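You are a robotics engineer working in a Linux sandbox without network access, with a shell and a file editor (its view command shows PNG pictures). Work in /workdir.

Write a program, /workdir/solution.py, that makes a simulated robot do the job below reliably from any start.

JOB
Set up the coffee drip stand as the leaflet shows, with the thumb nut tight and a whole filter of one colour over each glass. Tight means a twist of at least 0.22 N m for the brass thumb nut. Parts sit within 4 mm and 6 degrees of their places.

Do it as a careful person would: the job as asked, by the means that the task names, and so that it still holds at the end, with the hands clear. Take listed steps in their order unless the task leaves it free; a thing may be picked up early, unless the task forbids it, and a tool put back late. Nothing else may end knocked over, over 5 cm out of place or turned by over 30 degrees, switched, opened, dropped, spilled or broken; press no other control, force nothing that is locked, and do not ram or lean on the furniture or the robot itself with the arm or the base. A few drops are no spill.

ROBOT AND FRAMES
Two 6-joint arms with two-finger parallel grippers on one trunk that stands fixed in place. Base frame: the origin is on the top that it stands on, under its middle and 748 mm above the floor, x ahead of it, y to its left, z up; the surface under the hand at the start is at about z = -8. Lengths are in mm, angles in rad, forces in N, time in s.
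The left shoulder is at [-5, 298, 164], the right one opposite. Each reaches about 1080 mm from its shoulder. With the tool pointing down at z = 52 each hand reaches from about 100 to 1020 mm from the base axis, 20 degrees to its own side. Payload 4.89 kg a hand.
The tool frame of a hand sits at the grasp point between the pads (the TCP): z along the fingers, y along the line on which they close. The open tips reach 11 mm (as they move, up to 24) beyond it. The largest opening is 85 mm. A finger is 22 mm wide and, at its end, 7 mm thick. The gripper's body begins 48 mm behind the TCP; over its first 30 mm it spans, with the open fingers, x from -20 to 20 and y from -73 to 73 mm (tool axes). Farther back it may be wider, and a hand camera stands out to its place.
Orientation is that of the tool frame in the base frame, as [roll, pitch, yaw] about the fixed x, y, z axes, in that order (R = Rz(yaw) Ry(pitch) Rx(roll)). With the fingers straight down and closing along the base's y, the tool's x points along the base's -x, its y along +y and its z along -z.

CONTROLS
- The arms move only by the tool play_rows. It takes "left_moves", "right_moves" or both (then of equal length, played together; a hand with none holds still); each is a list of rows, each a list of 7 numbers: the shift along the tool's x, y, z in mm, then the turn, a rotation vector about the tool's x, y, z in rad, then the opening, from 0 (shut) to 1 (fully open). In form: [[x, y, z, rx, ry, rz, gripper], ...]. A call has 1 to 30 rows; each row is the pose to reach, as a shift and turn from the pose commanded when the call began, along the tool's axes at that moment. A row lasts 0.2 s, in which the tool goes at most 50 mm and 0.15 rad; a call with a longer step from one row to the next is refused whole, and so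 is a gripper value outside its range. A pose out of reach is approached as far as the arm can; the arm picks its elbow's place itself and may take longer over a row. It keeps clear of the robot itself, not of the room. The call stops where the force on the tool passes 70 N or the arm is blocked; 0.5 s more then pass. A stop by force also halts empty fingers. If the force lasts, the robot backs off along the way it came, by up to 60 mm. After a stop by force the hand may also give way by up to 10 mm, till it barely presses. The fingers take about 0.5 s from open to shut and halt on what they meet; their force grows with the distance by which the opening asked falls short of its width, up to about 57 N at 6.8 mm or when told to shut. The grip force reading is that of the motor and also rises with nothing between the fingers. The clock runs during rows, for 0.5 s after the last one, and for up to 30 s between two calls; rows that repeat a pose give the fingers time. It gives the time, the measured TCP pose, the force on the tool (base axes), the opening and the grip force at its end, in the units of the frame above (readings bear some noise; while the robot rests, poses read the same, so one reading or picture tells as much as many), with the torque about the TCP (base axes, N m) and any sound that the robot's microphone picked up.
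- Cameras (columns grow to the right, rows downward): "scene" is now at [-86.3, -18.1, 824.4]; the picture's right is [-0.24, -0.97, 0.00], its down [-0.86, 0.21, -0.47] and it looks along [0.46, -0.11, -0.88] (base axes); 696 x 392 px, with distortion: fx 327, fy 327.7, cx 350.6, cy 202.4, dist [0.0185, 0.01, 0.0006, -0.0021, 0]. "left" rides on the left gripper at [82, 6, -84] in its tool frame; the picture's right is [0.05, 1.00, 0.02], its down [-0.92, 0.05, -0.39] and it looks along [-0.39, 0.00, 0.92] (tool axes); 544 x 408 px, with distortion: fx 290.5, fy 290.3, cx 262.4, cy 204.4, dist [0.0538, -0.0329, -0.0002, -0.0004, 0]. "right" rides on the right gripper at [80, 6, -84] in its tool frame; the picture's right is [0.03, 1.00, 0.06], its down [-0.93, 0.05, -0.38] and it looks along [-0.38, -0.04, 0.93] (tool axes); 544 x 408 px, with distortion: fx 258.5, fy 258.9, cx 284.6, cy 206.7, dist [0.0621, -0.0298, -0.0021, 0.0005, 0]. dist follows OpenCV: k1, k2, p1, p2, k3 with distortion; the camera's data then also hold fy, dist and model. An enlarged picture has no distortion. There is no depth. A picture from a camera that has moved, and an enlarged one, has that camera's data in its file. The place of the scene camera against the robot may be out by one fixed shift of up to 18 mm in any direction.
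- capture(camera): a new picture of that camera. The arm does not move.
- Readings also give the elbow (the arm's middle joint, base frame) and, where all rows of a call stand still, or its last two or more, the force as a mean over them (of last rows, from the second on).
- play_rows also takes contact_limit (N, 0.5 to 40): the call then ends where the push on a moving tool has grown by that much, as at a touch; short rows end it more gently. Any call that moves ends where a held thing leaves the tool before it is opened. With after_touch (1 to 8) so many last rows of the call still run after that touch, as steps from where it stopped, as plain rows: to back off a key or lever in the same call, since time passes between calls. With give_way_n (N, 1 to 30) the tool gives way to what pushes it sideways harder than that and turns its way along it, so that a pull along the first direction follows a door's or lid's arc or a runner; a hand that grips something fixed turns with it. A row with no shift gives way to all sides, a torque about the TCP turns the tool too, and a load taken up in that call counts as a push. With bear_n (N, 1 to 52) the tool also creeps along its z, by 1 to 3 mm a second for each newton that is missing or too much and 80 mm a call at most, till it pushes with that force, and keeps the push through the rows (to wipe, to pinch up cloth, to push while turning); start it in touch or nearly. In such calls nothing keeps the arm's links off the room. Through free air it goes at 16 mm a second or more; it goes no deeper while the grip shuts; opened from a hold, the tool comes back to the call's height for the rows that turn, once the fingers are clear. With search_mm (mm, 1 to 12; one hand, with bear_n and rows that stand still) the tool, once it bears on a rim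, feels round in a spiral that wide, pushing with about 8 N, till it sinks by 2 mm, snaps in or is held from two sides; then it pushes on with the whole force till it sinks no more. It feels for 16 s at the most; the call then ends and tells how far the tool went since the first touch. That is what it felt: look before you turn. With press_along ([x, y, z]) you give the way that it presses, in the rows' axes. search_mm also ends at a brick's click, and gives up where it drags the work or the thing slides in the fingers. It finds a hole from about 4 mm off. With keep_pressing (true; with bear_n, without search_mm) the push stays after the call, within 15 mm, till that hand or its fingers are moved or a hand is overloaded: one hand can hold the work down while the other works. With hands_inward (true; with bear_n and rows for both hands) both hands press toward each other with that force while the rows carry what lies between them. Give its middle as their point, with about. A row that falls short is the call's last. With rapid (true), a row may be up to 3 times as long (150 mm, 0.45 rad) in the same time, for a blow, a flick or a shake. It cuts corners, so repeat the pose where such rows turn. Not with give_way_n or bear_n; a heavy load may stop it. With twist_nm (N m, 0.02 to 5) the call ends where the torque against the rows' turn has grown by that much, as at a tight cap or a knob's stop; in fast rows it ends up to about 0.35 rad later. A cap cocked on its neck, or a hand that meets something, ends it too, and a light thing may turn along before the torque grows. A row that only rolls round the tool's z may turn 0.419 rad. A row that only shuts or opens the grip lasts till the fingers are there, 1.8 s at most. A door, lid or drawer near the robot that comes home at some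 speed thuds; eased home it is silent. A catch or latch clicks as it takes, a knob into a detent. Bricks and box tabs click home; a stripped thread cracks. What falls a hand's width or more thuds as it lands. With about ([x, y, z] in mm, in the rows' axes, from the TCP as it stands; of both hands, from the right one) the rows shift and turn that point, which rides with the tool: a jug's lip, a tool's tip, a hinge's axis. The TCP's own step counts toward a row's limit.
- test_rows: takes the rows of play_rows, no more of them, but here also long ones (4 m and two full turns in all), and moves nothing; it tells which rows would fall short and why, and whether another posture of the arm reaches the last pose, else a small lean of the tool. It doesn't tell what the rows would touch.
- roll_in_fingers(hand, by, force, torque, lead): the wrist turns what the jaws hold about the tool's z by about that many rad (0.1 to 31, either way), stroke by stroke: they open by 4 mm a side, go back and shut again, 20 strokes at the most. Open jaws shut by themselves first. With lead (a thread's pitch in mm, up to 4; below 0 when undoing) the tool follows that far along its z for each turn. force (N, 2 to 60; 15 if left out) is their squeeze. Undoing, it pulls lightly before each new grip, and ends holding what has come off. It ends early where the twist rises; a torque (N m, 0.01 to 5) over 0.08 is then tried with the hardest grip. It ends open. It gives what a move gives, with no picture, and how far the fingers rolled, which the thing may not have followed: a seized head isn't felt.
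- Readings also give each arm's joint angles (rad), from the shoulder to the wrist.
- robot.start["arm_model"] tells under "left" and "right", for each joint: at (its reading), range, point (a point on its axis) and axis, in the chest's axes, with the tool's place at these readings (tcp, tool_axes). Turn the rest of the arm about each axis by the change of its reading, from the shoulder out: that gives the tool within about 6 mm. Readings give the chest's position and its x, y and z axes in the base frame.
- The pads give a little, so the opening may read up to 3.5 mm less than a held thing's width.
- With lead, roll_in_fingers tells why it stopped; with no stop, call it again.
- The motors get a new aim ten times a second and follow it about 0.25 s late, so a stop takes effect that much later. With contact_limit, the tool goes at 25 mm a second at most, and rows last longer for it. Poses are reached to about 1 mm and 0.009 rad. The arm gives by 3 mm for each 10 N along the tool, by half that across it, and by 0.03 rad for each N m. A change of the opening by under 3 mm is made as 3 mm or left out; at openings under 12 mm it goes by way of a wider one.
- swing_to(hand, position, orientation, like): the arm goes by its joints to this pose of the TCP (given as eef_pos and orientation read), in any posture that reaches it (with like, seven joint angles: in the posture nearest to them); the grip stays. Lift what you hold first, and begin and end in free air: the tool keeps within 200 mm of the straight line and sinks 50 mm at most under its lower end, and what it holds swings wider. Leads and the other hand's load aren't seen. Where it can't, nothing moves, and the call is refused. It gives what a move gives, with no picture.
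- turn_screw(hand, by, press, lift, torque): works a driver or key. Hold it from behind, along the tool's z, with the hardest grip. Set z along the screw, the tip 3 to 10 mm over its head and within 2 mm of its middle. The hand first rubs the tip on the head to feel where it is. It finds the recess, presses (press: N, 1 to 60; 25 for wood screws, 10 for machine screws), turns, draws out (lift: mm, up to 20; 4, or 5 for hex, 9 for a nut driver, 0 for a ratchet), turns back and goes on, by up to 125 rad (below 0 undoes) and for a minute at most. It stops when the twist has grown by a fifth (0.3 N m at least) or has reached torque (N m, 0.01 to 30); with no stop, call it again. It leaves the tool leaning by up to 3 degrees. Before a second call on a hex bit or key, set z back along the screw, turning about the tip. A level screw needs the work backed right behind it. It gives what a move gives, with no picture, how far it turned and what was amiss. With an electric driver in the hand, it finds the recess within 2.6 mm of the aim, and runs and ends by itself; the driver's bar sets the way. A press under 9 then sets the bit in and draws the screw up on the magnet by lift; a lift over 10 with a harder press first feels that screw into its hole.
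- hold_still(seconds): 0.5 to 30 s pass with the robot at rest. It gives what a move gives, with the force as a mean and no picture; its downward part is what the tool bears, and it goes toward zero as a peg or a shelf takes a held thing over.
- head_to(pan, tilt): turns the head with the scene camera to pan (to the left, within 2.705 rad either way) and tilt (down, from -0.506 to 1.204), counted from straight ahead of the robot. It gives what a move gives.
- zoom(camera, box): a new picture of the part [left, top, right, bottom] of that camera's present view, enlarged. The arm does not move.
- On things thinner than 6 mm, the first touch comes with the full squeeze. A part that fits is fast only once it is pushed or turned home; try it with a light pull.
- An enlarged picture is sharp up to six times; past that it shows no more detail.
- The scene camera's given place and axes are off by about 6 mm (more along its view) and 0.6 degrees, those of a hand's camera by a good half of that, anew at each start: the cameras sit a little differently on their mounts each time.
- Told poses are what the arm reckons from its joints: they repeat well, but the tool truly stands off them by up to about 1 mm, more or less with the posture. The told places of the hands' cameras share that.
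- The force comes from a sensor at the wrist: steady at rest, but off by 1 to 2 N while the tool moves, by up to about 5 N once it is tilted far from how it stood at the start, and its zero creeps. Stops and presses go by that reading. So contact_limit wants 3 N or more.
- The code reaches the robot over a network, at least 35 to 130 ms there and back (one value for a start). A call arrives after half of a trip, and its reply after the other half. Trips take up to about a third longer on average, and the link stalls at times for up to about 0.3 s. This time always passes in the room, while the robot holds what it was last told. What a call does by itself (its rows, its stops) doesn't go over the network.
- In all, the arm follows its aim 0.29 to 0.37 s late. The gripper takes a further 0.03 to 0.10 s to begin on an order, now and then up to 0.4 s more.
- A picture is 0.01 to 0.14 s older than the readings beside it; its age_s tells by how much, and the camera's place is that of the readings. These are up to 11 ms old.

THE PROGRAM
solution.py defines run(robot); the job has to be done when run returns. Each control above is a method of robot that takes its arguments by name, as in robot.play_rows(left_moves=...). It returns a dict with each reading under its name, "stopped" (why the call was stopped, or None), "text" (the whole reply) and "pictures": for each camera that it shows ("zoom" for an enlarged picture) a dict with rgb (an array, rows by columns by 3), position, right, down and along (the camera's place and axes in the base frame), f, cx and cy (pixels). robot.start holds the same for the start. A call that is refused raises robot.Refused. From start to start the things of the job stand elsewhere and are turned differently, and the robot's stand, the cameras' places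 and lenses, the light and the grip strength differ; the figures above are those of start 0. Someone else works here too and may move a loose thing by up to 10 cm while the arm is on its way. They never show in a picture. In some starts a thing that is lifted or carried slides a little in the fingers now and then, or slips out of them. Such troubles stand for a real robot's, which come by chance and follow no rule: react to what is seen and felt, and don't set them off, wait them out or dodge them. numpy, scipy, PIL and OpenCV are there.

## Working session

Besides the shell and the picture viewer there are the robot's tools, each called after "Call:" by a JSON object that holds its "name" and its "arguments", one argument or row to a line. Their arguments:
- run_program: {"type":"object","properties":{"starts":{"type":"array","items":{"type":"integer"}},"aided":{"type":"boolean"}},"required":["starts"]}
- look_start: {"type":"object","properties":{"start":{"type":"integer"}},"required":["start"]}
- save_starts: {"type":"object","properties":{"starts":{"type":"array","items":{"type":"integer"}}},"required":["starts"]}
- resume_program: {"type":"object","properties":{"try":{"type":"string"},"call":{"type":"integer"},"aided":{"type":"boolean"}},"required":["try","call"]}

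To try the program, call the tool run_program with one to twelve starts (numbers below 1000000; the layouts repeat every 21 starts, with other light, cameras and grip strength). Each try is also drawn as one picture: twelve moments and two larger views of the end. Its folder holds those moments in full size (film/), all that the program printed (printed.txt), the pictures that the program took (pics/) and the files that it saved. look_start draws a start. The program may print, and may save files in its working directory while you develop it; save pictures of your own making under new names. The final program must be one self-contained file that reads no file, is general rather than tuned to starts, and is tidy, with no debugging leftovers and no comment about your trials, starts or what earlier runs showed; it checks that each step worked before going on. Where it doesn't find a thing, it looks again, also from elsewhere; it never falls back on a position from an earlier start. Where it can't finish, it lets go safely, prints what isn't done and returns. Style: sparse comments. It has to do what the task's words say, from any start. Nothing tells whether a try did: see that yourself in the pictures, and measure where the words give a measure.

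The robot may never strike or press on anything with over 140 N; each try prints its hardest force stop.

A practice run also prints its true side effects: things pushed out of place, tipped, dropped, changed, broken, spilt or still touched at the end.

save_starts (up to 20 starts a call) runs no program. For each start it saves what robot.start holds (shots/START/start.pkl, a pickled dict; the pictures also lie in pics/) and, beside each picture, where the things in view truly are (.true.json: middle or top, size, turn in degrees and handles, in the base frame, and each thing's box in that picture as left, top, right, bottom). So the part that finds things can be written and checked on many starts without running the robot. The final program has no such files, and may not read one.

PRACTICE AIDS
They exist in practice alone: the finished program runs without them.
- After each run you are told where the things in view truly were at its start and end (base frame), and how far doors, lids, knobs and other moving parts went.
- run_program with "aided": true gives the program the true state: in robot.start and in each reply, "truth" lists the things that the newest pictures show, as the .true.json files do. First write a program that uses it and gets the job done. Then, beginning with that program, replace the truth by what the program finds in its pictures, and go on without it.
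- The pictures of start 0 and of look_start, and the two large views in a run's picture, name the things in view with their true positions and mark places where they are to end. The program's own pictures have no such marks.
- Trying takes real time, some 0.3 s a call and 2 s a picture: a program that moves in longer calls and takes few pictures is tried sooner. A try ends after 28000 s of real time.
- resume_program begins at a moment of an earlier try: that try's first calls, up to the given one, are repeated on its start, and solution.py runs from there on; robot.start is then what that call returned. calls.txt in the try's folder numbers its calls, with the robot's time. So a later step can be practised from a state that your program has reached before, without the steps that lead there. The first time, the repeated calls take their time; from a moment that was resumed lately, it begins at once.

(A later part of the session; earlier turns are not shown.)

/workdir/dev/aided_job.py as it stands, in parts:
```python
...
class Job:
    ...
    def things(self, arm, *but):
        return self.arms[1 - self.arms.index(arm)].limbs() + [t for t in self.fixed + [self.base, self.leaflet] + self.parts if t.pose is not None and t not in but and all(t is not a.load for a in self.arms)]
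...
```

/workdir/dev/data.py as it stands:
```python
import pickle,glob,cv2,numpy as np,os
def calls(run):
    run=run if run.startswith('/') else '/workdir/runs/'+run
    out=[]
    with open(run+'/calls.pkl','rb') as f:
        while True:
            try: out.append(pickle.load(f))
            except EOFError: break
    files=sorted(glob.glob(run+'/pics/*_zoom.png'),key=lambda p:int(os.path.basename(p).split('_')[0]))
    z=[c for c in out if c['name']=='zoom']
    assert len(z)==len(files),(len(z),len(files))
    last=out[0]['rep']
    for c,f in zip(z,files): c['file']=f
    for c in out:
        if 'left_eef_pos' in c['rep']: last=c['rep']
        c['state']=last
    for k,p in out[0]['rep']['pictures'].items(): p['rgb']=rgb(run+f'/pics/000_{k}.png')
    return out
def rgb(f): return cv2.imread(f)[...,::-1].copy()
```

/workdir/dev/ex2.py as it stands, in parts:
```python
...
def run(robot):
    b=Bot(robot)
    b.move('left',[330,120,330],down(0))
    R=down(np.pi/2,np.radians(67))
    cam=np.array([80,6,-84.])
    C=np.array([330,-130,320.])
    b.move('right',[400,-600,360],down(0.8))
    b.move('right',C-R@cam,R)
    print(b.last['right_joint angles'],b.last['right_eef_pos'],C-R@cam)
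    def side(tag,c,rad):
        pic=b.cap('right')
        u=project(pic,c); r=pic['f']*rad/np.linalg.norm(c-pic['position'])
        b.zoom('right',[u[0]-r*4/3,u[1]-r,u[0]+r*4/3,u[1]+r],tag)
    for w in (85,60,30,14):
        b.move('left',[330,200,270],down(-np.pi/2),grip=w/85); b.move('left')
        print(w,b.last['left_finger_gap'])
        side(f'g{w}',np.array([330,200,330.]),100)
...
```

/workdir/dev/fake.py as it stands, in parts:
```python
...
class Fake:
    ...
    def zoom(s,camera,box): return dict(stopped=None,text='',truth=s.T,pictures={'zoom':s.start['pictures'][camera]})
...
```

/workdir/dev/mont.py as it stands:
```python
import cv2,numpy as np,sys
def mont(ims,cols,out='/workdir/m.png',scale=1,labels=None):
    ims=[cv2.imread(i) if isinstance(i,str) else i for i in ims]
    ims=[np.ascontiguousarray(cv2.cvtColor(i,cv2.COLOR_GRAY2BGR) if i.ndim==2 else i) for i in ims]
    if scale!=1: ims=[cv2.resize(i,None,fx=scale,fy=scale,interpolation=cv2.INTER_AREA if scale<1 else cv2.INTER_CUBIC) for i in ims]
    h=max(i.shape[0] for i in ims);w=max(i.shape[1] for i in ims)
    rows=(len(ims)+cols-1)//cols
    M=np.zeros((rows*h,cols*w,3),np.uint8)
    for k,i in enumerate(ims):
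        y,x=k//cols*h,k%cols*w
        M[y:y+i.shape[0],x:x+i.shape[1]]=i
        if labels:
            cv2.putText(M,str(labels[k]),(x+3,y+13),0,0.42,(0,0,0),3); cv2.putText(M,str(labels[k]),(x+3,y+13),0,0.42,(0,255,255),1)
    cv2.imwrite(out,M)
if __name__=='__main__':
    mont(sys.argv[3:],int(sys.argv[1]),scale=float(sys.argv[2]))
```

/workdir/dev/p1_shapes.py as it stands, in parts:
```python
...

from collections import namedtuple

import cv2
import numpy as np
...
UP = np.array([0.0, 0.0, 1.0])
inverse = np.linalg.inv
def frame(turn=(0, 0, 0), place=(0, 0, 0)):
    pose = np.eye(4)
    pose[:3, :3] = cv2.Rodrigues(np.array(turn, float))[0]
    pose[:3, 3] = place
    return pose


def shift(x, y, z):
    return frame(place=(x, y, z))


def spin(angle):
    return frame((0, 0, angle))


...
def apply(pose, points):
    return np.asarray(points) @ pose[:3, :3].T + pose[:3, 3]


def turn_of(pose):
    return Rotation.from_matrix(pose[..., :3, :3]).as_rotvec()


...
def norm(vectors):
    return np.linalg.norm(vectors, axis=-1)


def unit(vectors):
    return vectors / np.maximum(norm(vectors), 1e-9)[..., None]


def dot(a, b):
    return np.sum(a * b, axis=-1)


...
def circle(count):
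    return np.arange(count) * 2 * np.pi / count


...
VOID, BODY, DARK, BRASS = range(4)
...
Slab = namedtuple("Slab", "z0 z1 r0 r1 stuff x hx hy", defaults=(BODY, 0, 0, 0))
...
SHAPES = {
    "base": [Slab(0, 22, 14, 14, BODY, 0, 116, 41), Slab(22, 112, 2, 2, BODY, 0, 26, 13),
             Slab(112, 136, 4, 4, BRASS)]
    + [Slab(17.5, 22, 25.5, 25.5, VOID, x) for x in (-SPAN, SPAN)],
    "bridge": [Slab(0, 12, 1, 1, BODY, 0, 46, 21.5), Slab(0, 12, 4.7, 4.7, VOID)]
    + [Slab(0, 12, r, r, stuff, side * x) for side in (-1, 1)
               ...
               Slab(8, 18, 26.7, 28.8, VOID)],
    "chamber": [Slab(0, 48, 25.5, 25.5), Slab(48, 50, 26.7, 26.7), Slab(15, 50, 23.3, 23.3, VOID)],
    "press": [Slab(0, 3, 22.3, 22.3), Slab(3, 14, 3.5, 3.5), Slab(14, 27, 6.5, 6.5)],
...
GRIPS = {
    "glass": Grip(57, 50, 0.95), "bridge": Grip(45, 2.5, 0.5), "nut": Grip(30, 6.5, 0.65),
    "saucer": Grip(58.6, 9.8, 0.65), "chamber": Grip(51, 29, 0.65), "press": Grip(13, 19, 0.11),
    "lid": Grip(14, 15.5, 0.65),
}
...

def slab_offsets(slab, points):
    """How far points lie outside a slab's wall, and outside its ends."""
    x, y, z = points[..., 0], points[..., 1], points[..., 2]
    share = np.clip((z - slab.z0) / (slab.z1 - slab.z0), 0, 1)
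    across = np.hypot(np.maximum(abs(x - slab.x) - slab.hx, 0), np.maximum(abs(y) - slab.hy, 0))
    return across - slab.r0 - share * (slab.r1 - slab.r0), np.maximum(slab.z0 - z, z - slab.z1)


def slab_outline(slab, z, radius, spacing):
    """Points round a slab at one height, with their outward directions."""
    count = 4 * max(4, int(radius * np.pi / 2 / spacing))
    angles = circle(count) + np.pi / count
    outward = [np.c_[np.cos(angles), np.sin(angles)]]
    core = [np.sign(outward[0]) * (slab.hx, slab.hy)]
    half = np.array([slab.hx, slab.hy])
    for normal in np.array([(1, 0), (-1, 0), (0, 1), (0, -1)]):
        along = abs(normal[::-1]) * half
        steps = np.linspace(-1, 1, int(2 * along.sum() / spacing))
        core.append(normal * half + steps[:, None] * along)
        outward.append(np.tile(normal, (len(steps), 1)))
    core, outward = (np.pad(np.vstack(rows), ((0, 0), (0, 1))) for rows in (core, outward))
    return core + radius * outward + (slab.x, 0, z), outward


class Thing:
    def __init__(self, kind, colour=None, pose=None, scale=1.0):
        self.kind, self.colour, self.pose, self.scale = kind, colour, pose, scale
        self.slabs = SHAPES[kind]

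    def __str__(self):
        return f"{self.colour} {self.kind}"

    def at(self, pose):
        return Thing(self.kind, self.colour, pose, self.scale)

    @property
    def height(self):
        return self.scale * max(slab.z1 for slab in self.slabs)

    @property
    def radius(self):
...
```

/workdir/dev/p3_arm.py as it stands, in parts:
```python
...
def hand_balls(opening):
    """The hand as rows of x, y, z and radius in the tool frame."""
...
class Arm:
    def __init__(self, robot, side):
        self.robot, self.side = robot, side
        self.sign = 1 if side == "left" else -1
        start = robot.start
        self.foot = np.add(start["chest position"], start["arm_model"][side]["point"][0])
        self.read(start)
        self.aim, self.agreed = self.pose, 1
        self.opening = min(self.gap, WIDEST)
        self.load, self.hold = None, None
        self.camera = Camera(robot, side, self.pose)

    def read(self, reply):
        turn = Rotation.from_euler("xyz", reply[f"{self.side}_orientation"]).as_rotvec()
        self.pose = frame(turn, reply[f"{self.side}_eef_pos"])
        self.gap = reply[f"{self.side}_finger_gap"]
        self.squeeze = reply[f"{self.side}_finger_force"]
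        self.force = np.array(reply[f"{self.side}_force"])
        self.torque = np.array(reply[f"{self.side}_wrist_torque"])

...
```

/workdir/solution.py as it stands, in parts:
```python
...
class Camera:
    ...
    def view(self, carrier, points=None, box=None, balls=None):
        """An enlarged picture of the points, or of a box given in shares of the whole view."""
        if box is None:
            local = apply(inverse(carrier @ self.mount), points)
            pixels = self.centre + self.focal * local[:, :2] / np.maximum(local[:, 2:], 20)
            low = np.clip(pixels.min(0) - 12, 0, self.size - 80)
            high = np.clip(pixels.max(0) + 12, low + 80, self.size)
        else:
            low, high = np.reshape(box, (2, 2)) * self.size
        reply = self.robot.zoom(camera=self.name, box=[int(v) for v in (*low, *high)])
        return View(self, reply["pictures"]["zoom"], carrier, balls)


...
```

```bash
cd /workdir/dev; python3 - <<'E'
s=open('p1_shapes.py').read()
s=s.replace("from collections import namedtuple\n","from collections import namedtuple\nfrom functools import cached_property, lru_cache\n")
a=s.index('def slab_offsets')
s=s[:a]+'''def slab_offsets(slab, points):
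    """How far points lie outside a slab's wall, and outside its ends."""
    x, y, z = points[..., 0] - slab.x, points[..., 1], points[..., 2]
    if slab.hx:
        x, y = np.maximum(abs(x) - slab.hx, 0), np.maximum(abs(y) - slab.hy, 0)
    radius = slab.r0 if slab.r0 == slab.r1 else np.interp(z, (slab.z0, slab.z1), (slab.r0, slab.r1))
    return np.sqrt(x * x + y * y) - radius, np.maximum(slab.z0 - z, z - slab.z1)


def slab_outline(slab, z, radius, spacing):
    """Points round a slab at one height, with their outward directions."""
    count = 4 * max(1, round(radius * np.pi / 2 / spacing))
    angles = circle(count) + np.pi / count
    outward = [np.c_[np.cos(angles), np.sin(angles)]]
    half = np.array([slab.hx, slab.hy])
    core = [np.sign(outward[0]) * half]
    for normal in np.array([(1, 0), (-1, 0), (0, 1), (0, -1)]):
        along = abs(normal[::-1]) * half
        steps = np.linspace(-1, 1, int(2 * along.sum() / spacing))
        core.append(normal * half + steps[:, None] * along)
        outward.append(np.tile(normal, (len(steps), 1)))
    core, outward = (np.pad(np.vstack(rows), ((0, 0), (0, 1))) for rows in (core, outward))
    return core + radius * outward + (slab.x, 0, z), outward


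def stuff_at(kind, points):
    stuff = np.full(points.shape[:-1], VOID, np.uint8)
    heights = np.ascontiguousarray(points[..., 2])
    for slab in SHAPES[kind]:
        level = (heights >= slab.z0) & (heights <= slab.z1)
        level[level] = slab_offsets(slab, points[level])[0] < 0
        stuff[level] = slab.stuff
    return stuff


@lru_cache
def creases(kind):
    """Points on a shape's level edges, each with the way along the edge and the way into free air."""
    spacing = max(abs(slab.x) + slab.hx + slab.r1 for slab in SHAPES[kind]) ** 0.5 / 1.6
    angles = circle(8)[:, None] + np.pi / 8
    rows = []
    for slab in SHAPES[kind]:
        for z, radius in ((slab.z0, slab.r0), (slab.z1, slab.r1)):
            points, outward = slab_outline(slab, z, radius, min(spacing, 1 + radius + slab.hx))
            probes = np.cos(angles) * outward[:, None] + np.sin(angles) * UP
            free = stuff_at(kind, points[:, None] + 0.5 * probes) == VOID
            airward = unit(np.sum(probes * free[..., None], axis=1))
            rows.append(np.stack([points, np.cross(UP, outward), airward], 1)[free.sum(1) % 4 > 0])
    return np.vstack(rows)


def flanks(kind, eye):
    """As creases, for the lines where a shape's walls turn away from an eye."""
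    rows = [np.empty((0, 3, 3))]
    for slab in SHAPES[kind]:
        rise, growth = slab.z1 - slab.z0, slab.r1 - slab.r0
        shares = np.linspace(0, 1, int(rise / 5) + 2)[1:-1, None]
        for centre in {(slab.x + i * slab.hx, j * slab.hy, slab.z0) for i in (-1, 1) for j in (-1, 1)}:
            away = eye - centre
            ratio = (slab.r0 + growth * away[2] / rise) / max(norm(away[:2]), 1e-6)
            if slab.stuff == VOID or abs(ratio) >= 1:
                continue
            for angle in np.arctan2(away[1], away[0]) + np.arccos(ratio) * np.array([-1, 1]):
                outward = np.array([np.cos(angle), np.sin(angle), 0])
                along = rise * UP + growth * outward
                points = centre + slab.r0 * outward + shares * along
                rows.append(np.stack(np.broadcast_arrays(points, unit(along), outward), 1))
    return np.vstack(rows)


class Thing:
    def __init__(self, kind, colour=None, pose=None, scale=1.0):
        self.kind, self.colour, self.pose, self.scale = kind, colour, pose, scale

    def __str__(self):
        return f"{self.colour} {self.kind}"

    def at(self, pose):
        return Thing(self.kind, self.colour, pose, self.scale)

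    @property
    def height(self):
        return self.scale * max(slab.z1 for slab in SHAPES[self.kind])

    @property
    def radius(self):
        return self.scale * max(abs(s.x) + s.hx + max(s.r0, s.r1) for s in SHAPES[self.kind])

    @property
    def middle(self):
        return apply(self.pose, (0, 0, self.height / 2))

    def hull(self, pose=None):
        return apply(self.pose if pose is None else pose, self.scale * creases(self.kind)[:, 0])

    def local(self, points):
        return apply(inverse(self.pose), points) / self.scale

    def distance(self, points):
        local = self.local(points)
        nearest = np.inf
        for slab in SHAPES[self.kind]:
            if slab.stuff != VOID:
                wall, end = slab_offsets(slab, local)
                outside = np.hypot(np.maximum(wall, 0), np.maximum(end, 0))
                nearest = np.minimum(nearest, outside + np.minimum(np.maximum(wall, end), 0))
        return nearest * self.scale

    def stuff_before(self, eye, points):
        """What the lines of sight from an eye meet first on their way to the points."""
        eye = self.local(eye)
        rays = self.local(points) - eye + 1e-9
        box = np.array([[-self.radius, -self.radius, 0], [self.radius, self.radius, self.height]])
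        crossings = (box[:, None] / self.scale - eye) / rays
        enter, leave = crossings.min(0).max(1), np.minimum(crossings.max(0).min(1), 1)
        through = enter < leave
        shares = np.linspace(enter[through] + 1e-5, leave[through] - 1e-5, 48, dtype=np.float32).T
        passed = stuff_at(self.kind, np.float32(eye) + shares[..., None] * np.float32(rays[through, None]))
        stuff = np.full(len(rays), VOID)
        stuff[through] = passed[np.arange(len(passed)), np.argmax(passed != VOID, axis=1)]
        return stuff

    def edges(self, eye):
        """Points on the edges that face an eye, and their directions, in the shape's own frame."""
        rows = np.vstack([creases(self.kind), flanks(self.kind, self.local(eye))])
        beside = apply(self.pose, self.scale * (rows[:, 0] + 0.3 * rows[:, 2]))
        rows = rows[self.stuff_before(eye, beside) == VOID]
        return rows[:, 0], rows[:, 1]
'''
s=s.replace('''Slab(15, 50, 23.3, 23.3, VOID)],''','''Slab(15, 50, 23.3, 23.3, VOID),
                Slab(3, 15, 23.3, 23.3, DARK)],''')
open('p1_shapes.py','w').write(s)
E
cat > p2_vision.py <<'E'


# ---------------------------------------------------------------- pictures

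# Hue in degrees and saturation, each from and to.
COLOURS = {"red": (-25, 12, 0.48, 2), "wooden": (8, 31, 0.2, 0.72), "brass": (30, 64, 0.28, 2),
           "green": (115, 171, 0.3, 2), "clear": (-99, 999, -1, 0.45)}

# How far a fit may shift (mm) and turn (rad) a thing about x, y and z, and change its scale.
SLIDING = (20, 20, 0.5, 1e-4, 1e-4, 0.2, 1e-5)
LOOSE = (20, 20, 5, 0.3, 0.3, 0.3, 1e-5)
UNMEASURED = (20, 20, 10, 1e-4, 1e-4, 0.2, 0.06)

TABLE_SPOTS = np.array([(x, y, 0) for x in range(100, 520, 20) for y in range(-460, 461, 20)])

Sighting = namedtuple("Sighting", "score thing")


def camera_frame(picture):
    pose = np.eye(4)
    axes = np.column_stack([picture["right"], picture["down"], picture["along"]])
    pose[:3, :3] = Rotation.from_matrix(axes).as_matrix()
    pose[:3, 3] = picture["position"]
    return pose


def sample(image, pixels):
    pixels = np.float32(pixels)
    return cv2.remap(image, pixels[..., 0], pixels[..., 1], cv2.INTER_LINEAR)


def doubled(directions):
    """Directions in the picture with their angle doubled, so that opposite ones are alike."""
    x, y = directions[..., 0], directions[..., 1]
    return np.stack([x * x - y * y, 2 * x * y], -1)


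class Camera:
    def __init__(self, robot, name, carrier):
        self.robot, self.name = robot, name
        picture = robot.start["pictures"][name]
        self.mount = inverse(carrier) @ camera_frame(picture)
        self.focal, self.centre = picture["f"], np.array([picture["cx"], picture["cy"]])
        self.size = np.array(picture["rgb"].shape[1::-1])
        self.correction = np.eye(4)
        self.table_colours = np.full((1, 3), 128.0)

    def view(self, carrier, points=None, box=None, balls=None):
        """An enlarged picture of the points, or of a box given in shares of the whole view."""
        if box is None:
            local = apply(inverse(carrier @ self.mount), points)
            pixels = self.centre + self.focal * local[:, :2] / np.maximum(local[:, 2:], 20)
            low = np.clip(pixels.min(0) - 12, 0, self.size - 80)
            high = np.clip(pixels.max(0) + 12, low + 80, self.size)
        else:
            low, high = np.reshape(box, (2, 2)) * self.size
        reply = self.robot.zoom(camera=self.name, box=[int(v) for v in (*low, *high)])
        return self.develop(reply["pictures"]["zoom"], balls)

    def develop(self, picture, balls):
        centre = np.array([picture["cx"], picture["cy"]]) - 0.5
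        view = View(self, np.asarray(picture["rgb"]), camera_frame(picture), picture["f"], centre, balls)
        columns, rows = view.project(TABLE_SPOTS[view.shows(TABLE_SPOTS)]).astype(int).T
        self.table_colours = np.vstack([self.table_colours, view.rgb[rows, columns]])
        return view

    def white(self):
        brightness = self.table_colours.min(1)
        return np.median(self.table_colours[brightness >= np.percentile(brightness, 65)], axis=0)


class View:
    def __init__(self, camera, rgb, told, focal, centre, balls):
        self.camera, self.rgb, self.told = camera, rgb, told
        self.focal, self.centre, self.balls = focal, centre, balls
        self.masks = {}

    @property
    def pose(self):
        return self.told @ self.camera.correction

    @property
    def eye(self):
        return self.pose[:3, 3]

    def project(self, points):
        local = (points - self.eye) @ self.pose[:3, :3]
        return self.centre + self.focal * local[..., :2] / np.maximum(local[..., 2:], 1)

    def rays(self, pixels):
        flat = (pixels - self.centre) / self.focal
        return flat @ self.pose[:3, :2].T + self.pose[:3, 2]

    def at_height(self, pixels, height):
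        rays = self.rays(pixels)
        return self.eye + rays * (height - self.eye[2]) / rays[..., 2:]

    def grain(self, points):
        """Millimetres to a pixel at the points."""
        return np.maximum((points - self.eye) @ self.pose[:3, 2], 1) / self.focal

    def shows(self, points, others=()):
        """Which points lie in the picture, hidden neither by the hand nor by other things."""
        pixels = self.project(points)
        shown = np.all((pixels > 2) & (pixels < np.array(self.rgb.shape[1::-1]) - 3), axis=1)
        if self.balls is not None:
            centres = self.balls[:, :3] - self.eye
            along = unit(points - self.eye) @ centres.T
            passing = dot(centres, centres) - along ** 2 < self.balls[:, 3] ** 2
            shown &= ~np.any(passing & (along > 40) & (along < norm(points - self.eye)[:, None]), axis=1)
        for other in others:
            shown[shown] = other.stuff_before(self.eye, points[shown] + 0.7 * UP) == VOID
        return shown

    @cached_property
    def halved(self):
        return View(self.camera, cv2.pyrDown(self.rgb), self.told, self.focal / 2, self.centre / 2, self.balls)

    def coarsened(self, point, grain):
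        fine = self.grain(point) * 1.5 < grain and len(self.rgb) > 50
        return self.halved.coarsened(point, grain) if fine else self

    @cached_property
    def contrast(self):
        """Each pixel's squared gradient, with its direction doubled."""
        levels = np.log(cv2.GaussianBlur(np.float32(self.rgb), (0, 0), 0.8) + 40)
        slopes = np.stack([cv2.Scharr(levels, -1, *order, scale=1 / 32) for order in ((1, 0), (0, 1))], -1)
        return doubled(slopes).sum(2)

    def mask(self, colour):
        if colour not in self.masks:
            balanced = np.float32(cv2.GaussianBlur(self.rgb, (0, 0), 0.8) / self.camera.white())
            hue, saturation, value = cv2.split(cv2.cvtColor(balanced, cv2.COLOR_RGB2HSV))
            hue = (hue + 60) % 360 - 60
            first, last, palest, deepest = COLOURS[colour]
            inside = np.min([(hue - first) / 5, (last - hue) / 5, (saturation - palest) / 0.1,
                             (deepest - saturation) / 0.1, (value - 0.08) / 0.06], axis=0)
            self.masks[colour] = np.clip(inside + 0.5, 0, 1)
        return self.masks[colour]

    def outline(self, thing, others):
        """The thing's edges that this view shows."""
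        points, along = thing.edges(self.eye)
        shown = self.shows(apply(thing.pose, thing.scale * points), others)
        return points[shown], along[shown]

    def trace(self, thing, outline, offset=0):
        """An outline's points in the room and in the picture, their normals there, and their weights."""
        points = apply(thing.pose, thing.scale * outline[0]) + offset
        pixels = self.project(points)
        along = self.project(points + outline[1] @ thing.pose[:3, :3].T) - pixels
        return points, pixels, unit(along)[:, ::-1] * (1, -1), np.minimum(norm(along) * self.grain(points), 1)

    def nearest_edges(self, pixels, normals, spread):
        """How far along each normal the likeliest edge lies, in pixels, and how distinct it is."""
        reach = int(2.5 * spread) + 2
        steps = np.arange(-reach, reach + 1)
        profiles = sample(self.contrast, pixels[:, None] + steps[:, None] * normals[:, None])
        profiles = np.sqrt(np.maximum(dot(profiles, doubled(normals)[:, None]), 0))
        before, peak, after = profiles[:, :-2], profiles[:, 1:-1], profiles[:, 2:]
        places = steps[1:-1] + 0.5 * (after - before) / np.maximum(2 * peak - before - after, 1e-6)
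        distinct = (peak >= np.maximum(before, after)) * peak ** 2 / (peak ** 2 + 0.04 ** 2)
        best = np.arange(len(pixels)), np.argmax(distinct * np.exp(-0.5 * (places / spread) ** 2), axis=1)
        return np.clip(places[best], -reach, reach), distinct[best]


def colour_probes(view, thing, pixels, normals, others):
    """Pixels beside an outline, weighted up where the thing's colour is due and down where it is not."""
    beside = max(1.5, 1.6 / view.grain(thing.middle))
    probes = np.vstack([pixels[::2] + beside * normals[::2], pixels[1::2] - beside * normals[1::2]])
    far = view.eye + 3000 * view.rays(probes)
    stuff = thing.stuff_before(view.eye, far)
    alike = [other for other in others if other.colour == thing.colour]
    due = stuff == BODY
    undue = ~due & view.shows(far, alike) & (thing.colour != "clear")
    return probes, due / max(due.sum(), 1) - undue / max(undue.sum(), 10)


def match(thing, view, reach, others=()):
    """Slides a thing sideways, by up to the reach, to where its outline and colour suit the view best."""
    middle = thing.middle
    view = view.coarsened(middle, max(1.3, thing.radius / 30))
    _, pixels, normals, weights = view.trace(thing, view.outline(thing, others))
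    if len(pixels) < 15:
        return Sighting(0.0, thing)
    probes, shares = colour_probes(view, thing, pixels, normals, others)
    pixels, probes = np.rint(pixels).astype(int), np.rint(probes).astype(int)
    low, high = (extreme(np.vstack([pixels, probes]), axis=0) for extreme in (np.min, np.max))
    template = np.zeros((*(high - low + 1)[::-1], 3), np.float32)
    np.add.at(template[..., :2], tuple((pixels - low).T[::-1]), doubled(normals) * (weights / weights.sum())[:, None])
    np.add.at(template[..., 2], tuple((probes - low).T[::-1]), shares)
    margin = int(reach / view.grain(middle))
    grid = np.dstack(np.meshgrid(*(np.arange(a - margin, b + margin + 1) for a, b in zip(low, high))))
    contrast = sample(view.contrast, grid)
    patch = np.dstack([contrast / (norm(contrast)[..., None] + 0.05 ** 2), sample(view.mask(thing.colour), grid)])
    _, score, _, place = cv2.minMaxLoc(cv2.matchTemplate(patch, template, cv2.TM_CCORR))
    moved = view.at_height(view.project(middle) + place - margin, middle[2]) - middle
    return Sighting(score / 2, thing.at(shift(*moved) @ thing.pose))


def agreement(thing, view, others):
    """How well a view bears out a thing's outline and colour, from 0 to 1."""
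    view = view.coarsened(thing.middle, 0.3)
    _, pixels, normals, weights = view.trace(thing, view.outline(thing, others))
    if len(pixels) < 15:
        return 0.0
    spread = max(1.0, 0.6 / view.grain(thing.middle))
    misses, distinct = view.nearest_edges(pixels, normals, spread)
    probes, shares = colour_probes(view, thing, pixels, normals, others)
    colour = sample(view.mask(thing.colour), probes[None])[0] @ shares
    return np.average(distinct * np.exp(-0.5 * (misses / spread) ** 2), weights=weights) * np.clip(2 * colour, 0, 1)


def fit(thing, views, freedom, others=(), reach=0, cameras=()):
    """Draws a thing's edges onto those in the views, and with that corrects the mounts of any cameras given.

    Each view may also be out by a small offset of its own, which starts from a match within the reach.
    """
    views = [view for view in views if len(view.outline(thing, others)[0]) >= 15]
    if not views:
        return Sighting(0.0, thing)
    start, middle = thing, thing.middle
    corrections = [camera.correction for camera in cameras]
    doubts = np.r_[freedom, [0.5] * 3 * len(views), [4, 4, 4, 0.007, 0.007, 0.007] * len(cameras)]
    values = np.zeros(len(doubts))
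    first_mount = 7 + 3 * len(views)
    offsets, mounts = values[7:first_mount].reshape(-1, 3), values[first_mount:].reshape(-1, 6)
    if reach:
        offsets[:] = [match(thing, view, reach, others).thing.middle - middle for view in views]
    for stage, spread in enumerate(np.geomspace(max(2.0, thing.radius / 25), 0.4, 9)):
        if stage % 4 == 0:
            outlines = [view.outline(thing.at(shift(*offset) @ thing.pose), others)
                        for view, offset in zip(views, offsets)]
        stiffness, pull = np.diag(doubts ** -2.0), -values / doubts ** 2
        for k, view in enumerate(views):
            view = view.coarsened(middle, spread / 2)
            points, pixels, normals, weights = view.trace(thing, outlines[k], offsets[k])
            if not len(points):
                continue
            grain = view.grain(middle)
            misses, distinct = view.nearest_edges(pixels, normals, max(1.0, spread / grain))
            weights *= distinct / (1 + (misses / max(0.7, 0.7 * spread / grain)) ** 2) / (0.7 + grain) ** 2
            across = unit(np.cross(view.rays(pixels + normals[:, ::-1] * (-1, 1)), points - view.eye))
            slopes = np.zeros((len(points), len(values)))
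            slopes[:, :7] = np.c_[across, np.cross(points - thing.middle, across),
                                  dot(points - thing.pose[:3, 3], across)]
            slopes[:, 7 + 3 * k:10 + 3 * k] = across
            if view.camera in cameras:
                column = first_mount + 6 * cameras.index(view.camera)
                moves = np.stack([across, np.cross(points - view.eye, across)], 1)
                slopes[:, column:column + 6] = -(moves @ view.pose[:3, :3]).reshape(-1, 6)
            stiffness += slopes.T * weights @ slopes
            pull += slopes.T @ (weights * misses * view.grain(points))
        values += np.linalg.solve(stiffness, pull)
        thing = start.at(frame(values[3:6], middle + values[:3]) @ shift(*-middle) @ start.pose)
        thing.scale *= 1 + values[6]
        for camera, correction, mount in zip(cameras, corrections, mounts):
            camera.correction = correction @ frame(mount[3:], mount[:3])
    scores = [agreement(thing.at(shift(*offset) @ thing.pose), view, others) / (1 + (norm(offset) / 5) ** 4)
              for view, offset in zip(views, offsets)]
    fit.last = views, offsets, scores  # DEV
    return Sighting(np.mean(scores), thing)
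E
cat > vlib.py <<'E'
import sys,time; sys.path.insert(0,'/workdir/dev')
from data import *
from mont import mont
for _f in ('p1_shapes','p2_vision','p3_arm'): exec(compile(open(f'/workdir/dev/{_f}.py').read(),f'/workdir/dev/{_f}.py','exec'))
np.set_printoptions(suppress=True,precision=2,linewidth=200)
AIDED=['011_start6','011_start7','011_start12','011_start17']+['012_start%d'%s for s in (2,5,8,13,16,18,19)]
def pose_of(r,s): return frame(Rotation.from_euler('xyz',r[s+'_orientation']).as_rotvec(),r[s+'_eef_pos'])
class Run:
    def __init__(s,name):
        s.name=name; s.C=calls(name); s.start=s.C[0]['rep']
        s.cams={c:Camera(s,c,pose_of(s.start,c) if c!='scene' else np.eye(4)) for c in ('left','right','scene')}
        s.Z=[c for c in s.C if c['name']=='zoom']
        s.scale=next((t['size'][0]/260 for c in s.C for t in c['rep'].get('truth') or [] if t['name']=='phin stand base'),1)
        try:
            cal=pickle.load(open(f'/workdir/dev/cal/{name}.pkl','rb')); s.scale=cal['scale']; s.base=Thing('base','wooden',cal['base'],s.scale)
            for c in ('left','right'): s.cams[c].correction=cal[c]; s.cams[c].table_colours=cal[c+'w']
        except FileNotFoundError: pass
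    def view(s,c):
        if isinstance(c,int): c=next(z for z in s.Z if z['n']==c)
        cam=c['kw']['camera']; p=dict(c['rep']['pictures']['zoom'],rgb=rgb(c['file'])); b=None
        if cam!='scene':
            b=hand_balls(c['state'][cam+'_finger_gap']); b[:,:3]=apply(pose_of(c['state'],cam),b[:,:3])
        v=s.cams[cam].develop(p,b); v.call=c
        return v
    def views(s,tag): return [s.view(c) for c in s.Z if c['tag'].startswith(tag)]
    def truth(s,c):
        out=[]
        for t in c['rep'].get('truth') or []:
            w=t['name'].split(); kind=w[-1]
            if kind not in GRIPS and kind!='base': continue
            th=Thing(kind,{'phin':'wooden','filter':'wooden','tasting':'clear'}.get(w[0],w[0]),None,s.scale)
            th.pose=shift(*t['centre'])@spin(np.radians(t['yaw']))@shift(0,0,-th.height/2); th.q=t; out.append(th)
        return out
def draw(view,things,others=(),k=1,offset=0,crop=None):
    im=cv2.resize(view.rgb[...,::-1],None,fx=k,fy=k,interpolation=cv2.INTER_CUBIC)
    for t in things:
        o=view.outline(t,[x for x in others if x is not t])
        if not len(o[0]): continue
        px=(view.trace(t,o,offset)[1]+.5)*k-.5
        for p in px: cv2.circle(im,tuple((p*8).round().astype(int).tolist()),8,(255,255,0),-1,cv2.LINE_AA,3)
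    if crop:
        c=view.project(things[0].middle)*k; r=(things[0].radius*1.3+things[0].height*.3)/view.grain(things[0].middle)*k; z=crop/2/r
        im=cv2.warpAffine(im,np.float32([[z,0,crop/2-c[0]*z],[0,z,crop/2-c[1]*z]]),(crop,crop))
    return im
E
mkdir -p cal; cat > cal_all.py <<'E'
from vlib import *
for name in sys.argv[1:] or AIDED:
    R=Run(name); cams=[R.cams['left'],R.cams['right']]
    for c in cams: c.correction=np.eye(4)
    R.views('survey'); V=R.views('calib')
    T=next(t for t in R.truth(V[0].call) if t.kind=='base'); T.scale=T.q['size'][0]/260
    t0=time.time(); sc,b=fit(T,V,UNMEASURED,reach=15,cameras=cams); vs,off,scs=fit.last
    print(name,len(V),f'{time.time()-t0:.1f}s sc {sc:.2f} min {min(scs):.2f} s {b.scale:.4f} true {T.scale:.4f} d',b.middle-T.q['centre'],'z',b.pose[2,3].round(1),T.q['foot_top_z'][0],'off rms',norm(off).mean().round(2),*[np.r_[c.correction[:3,3],1000*turn_of(c.correction)].round(1) for c in cams])
    pickle.dump(dict(scale=b.scale,base=b.pose,left=cams[0].correction,right=cams[1].correction,leftw=cams[0].table_colours[-4000:],rightw=cams[1].table_colours[-4000:]),open(f'cal/{name}.pkl','wb'))
mont([draw(v,[b],offset=o,k=1.4) for v,o in list(zip(vs,off))[1:5]],2)
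E
python3 cal_all.py
```

```text
011_start6 12 0.7s sc 0.75 min 0.68 s 0.9527 true 0.9577 d [ 0.63 -0.4   0.26] z -5.5 -6.0 off rms 0.31 [-2.1 -0.8 -5.3 -4.4 -0.8 -1.8] [ 0.  -3.2 -7.2 -2.5  7.1  2. ]
011_start7 12 0.7s sc 0.77 min 0.72 s 0.9864 true 0.9846 d [0.59 0.05 0.65] z -5.4 -6.0 off rms 0.37 [ 0.9 -0.5  9.7 -2.7  0.3  1.4] [ 1.4 -3.3  2.9  3.1 -7.6  2.4]
011_start12 12 0.6s sc 0.80 min 0.72 s 0.9433 true 0.9423 d [0.53 0.46 0.38] z -8.8 -9.0 off rms 0.6 [-1.2  1.7  0.4 -0.1 -2.3  2.6] [-2.1 -1.7 -1.9  2.  -1.  -1.7]
011_start17 8 0.4s sc 0.78 min 0.67 s 0.9231 true 0.9231 d [-0.34 -0.5   0.1 ] z -0.7 -1.0 off rms 0.25 [ 1.9 -1.   1.   1.1 -2.1 -1.8] [-1.6  1.6 -4.5 -0.7 -4.8 -2.6]
012_start2 12 0.7s sc 0.78 min 0.71 s 1.0109 true 1.0115 d [-0.02  0.34  0.57] z -7.2 -8.0 off rms 0.46 [-1.8 -1.1  7.4  1.  -0.  -0.4] [-0.1  1.   3.2 -4.6 -2.4  2.9]
012_start5 12 0.7s sc 0.80 min 0.74 s 1.0195 true 1.0154 d [0.15 0.5  0.3 ] z -5.0 -5.0 off rms 0.35 [ 3.1  3.2 -4.5 -1.   1.8 -3.9] [-4.   1.7  5.7 -7.5 -7.7 -0.6]
012_start8 12 0.6s sc 0.79 min 0.70 s 0.9423 true 0.9423 d [-0.17 -0.04  0.1 ] z -9.0 -9.0 off rms 0.53 [-1.9  0.2 -0.3  5.1  0.4  1.2] [-0.8 -2.4  0.1  0.2 -0.3 -2.6]
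012_start13 12 0.6s sc 0.78 min 0.69 s 1.0312 true 1.0308 d [-0.05  0.43  0.07] z -6.0 -6.0 off rms 0.41 [ 3.6 -1.6  3.2 -2.1 -0.4 -3.1] [-1.3 -3.7  7.6  2.1  2.6 -1.9]
012_start16 12 0.6s sc 0.77 min 0.67 s 0.9202 true 0.9231 d [-0.1  -1.07  0.26] z -3.3 -4.0 off rms 0.44 [ -1.3   1.5 -11.3  -3.4   1.9   2.1] [ 0.4 -0.4  4.2 -1.1  5.6  1.4]
012_start18 12 0.7s sc 0.80 min 0.75 s 1.0055 true 1.0077 d [-1.28 -0.4   0.5 ] z -7.9 -9.0 off rms 0.33 [ 2.1 -3.8 -6.6 -3.5  6.5  1.1] [-3.7 -3.1  2.7  2.7  1.  -2.1]
012_start19 12 0.6s sc 0.08 min 0.01 s 0.9783 true 0.9923 d [ 1.96  9.64 13.27] z 8.7 -6.0 off rms 0.76 [  5.9   2.9 -10.3  -3.2 -31.9  -6.6] [ -8.2   2.3 -18.4  -0.9  -8.6  18. ]
```

View /workdir/m.png

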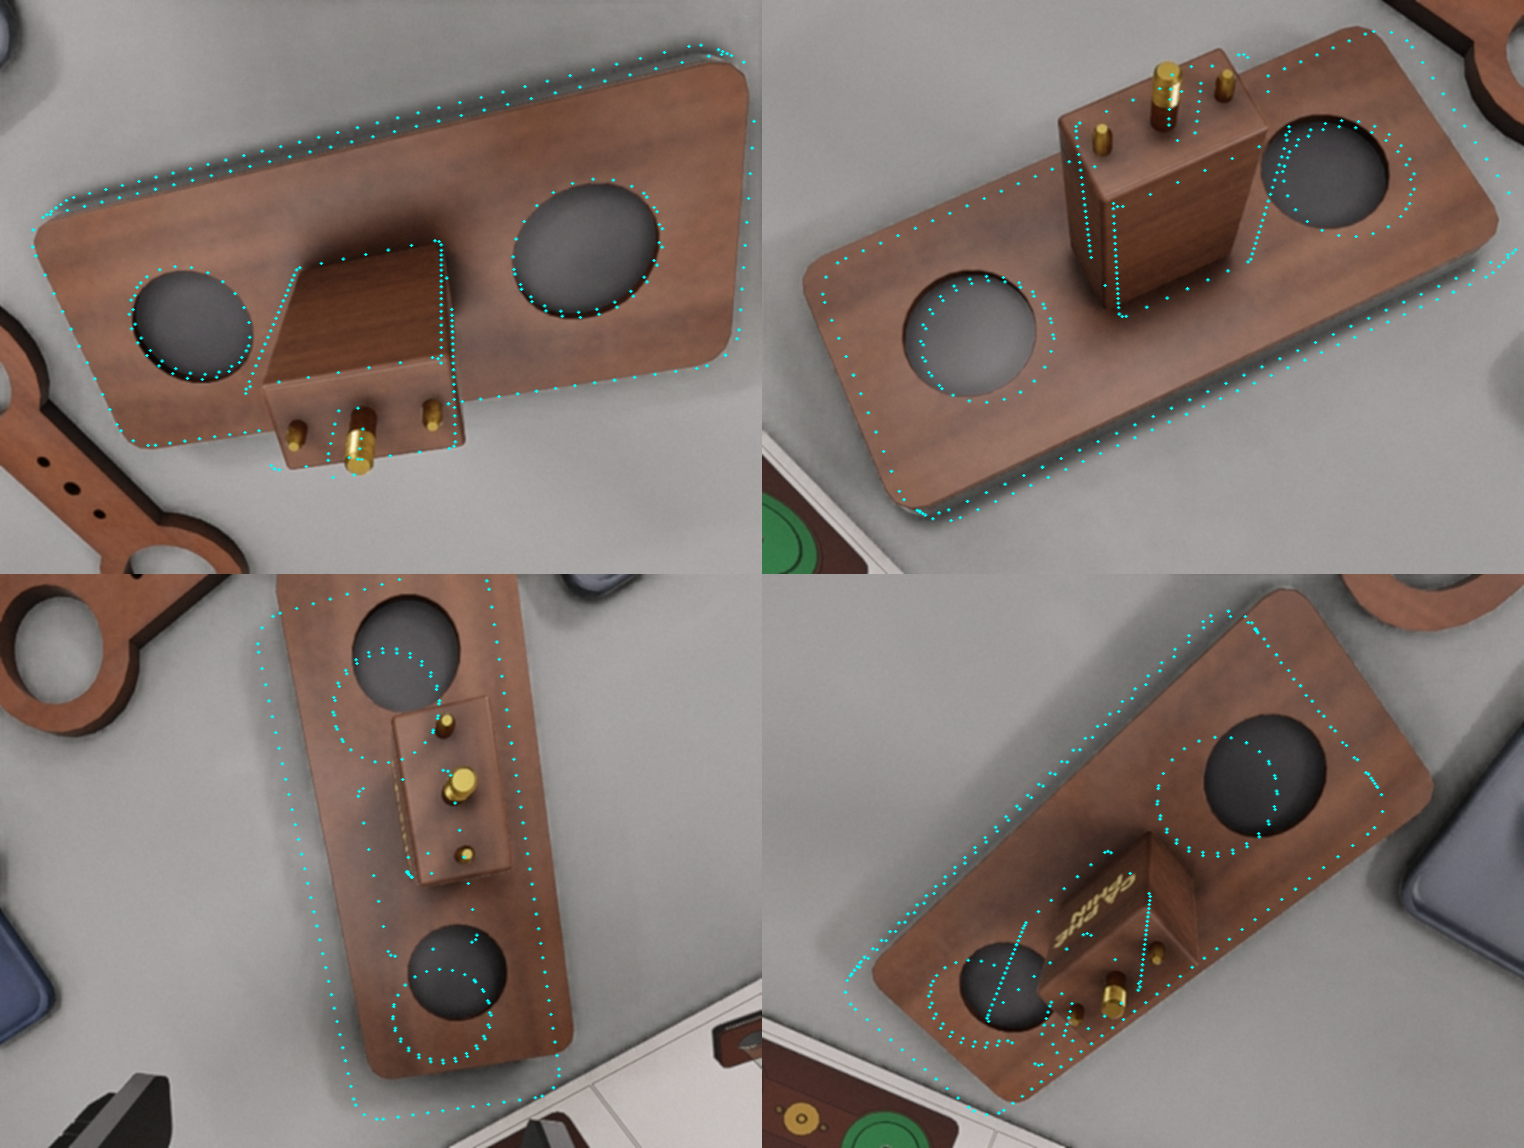

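```bash
cd /workdir/dev; cat > /tmp/a.py <<'E'
from vlib import *
for name in AIDED:
    R=Run(name); last={}
    for c in R.C:
        for t in c['rep'].get('truth') or []:
            n=t['name']
            if n.split()[-1] in ('base','leaflet','tray','shorts','t-shirt'):
                if n in last and norm(np.subtract(t['centre'],last[n]['centre']))>2.5:
                    print(name,c['n'],c['tag'],n,last[n]['centre'],last[n].get('yaw'),'->',t['centre'],t.get('yaw'))
                    if n.endswith('base') and c['tag']=='calib':
                        for d in R.C[c['n']-4:c['n']+1]: print('    ',d['n'],d['name'],d['state']['left_eef_pos'],d['state']['right_eef_pos'])
                last[n]=t
E
PYTHONPATH=. python3 /tmp/a.py
```

```text
Traceback (most recent call last):
  File "/tmp/a.py", line 1, in <module>
    from vlib import *
  File "/workdir/dev/vlib.py", line 2, in <module>
    from data import *
  File "/workdir/dev/data.py", line 1, in <module>
    import pickle,glob,cv2,numpy as np,os
ModuleNotFoundError: No module named 'cv2'
```

```bash
cd /workdir/dev; cp /tmp/a.py t.py; python3 t.py
```

```text
012_start13 128 pick wooden bridge slate parts tray [242.0, 532.0, 6.0] -86.0 -> [242.0, 537.0, 35.0] -86.0
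012_start13 129 place wooden bridge slate parts tray [242.0, 537.0, 35.0] -86.0 -> [242.0, 531.0, -1.0] -86.0
012_start19 38 calib phin stand base [471.0, -189.0, 62.0] -13.0 -> [458.0, -162.0, 62.0] -14.0
     34 play_rows [472.9, -174.2, 217.8] [224.6, -913.5, 340.7]
     35 zoom [472.9, -174.2, 217.8] [224.6, -913.5, 340.7]
     36 play_rows [586.9, -79.9, 214.2] [224.7, -913.5, 340.7]
     37 zoom [586.9, -79.9, 214.2] [224.7, -913.5, 340.7]
     38 play_rows [525.1, -226.5, 175.7] [224.4, -913.6, 340.7]
012_start19 184 screw phin stand base [458.0, -162.0, 62.0] -14.0 -> [462.0, -161.0, 62.0] -14.0
```

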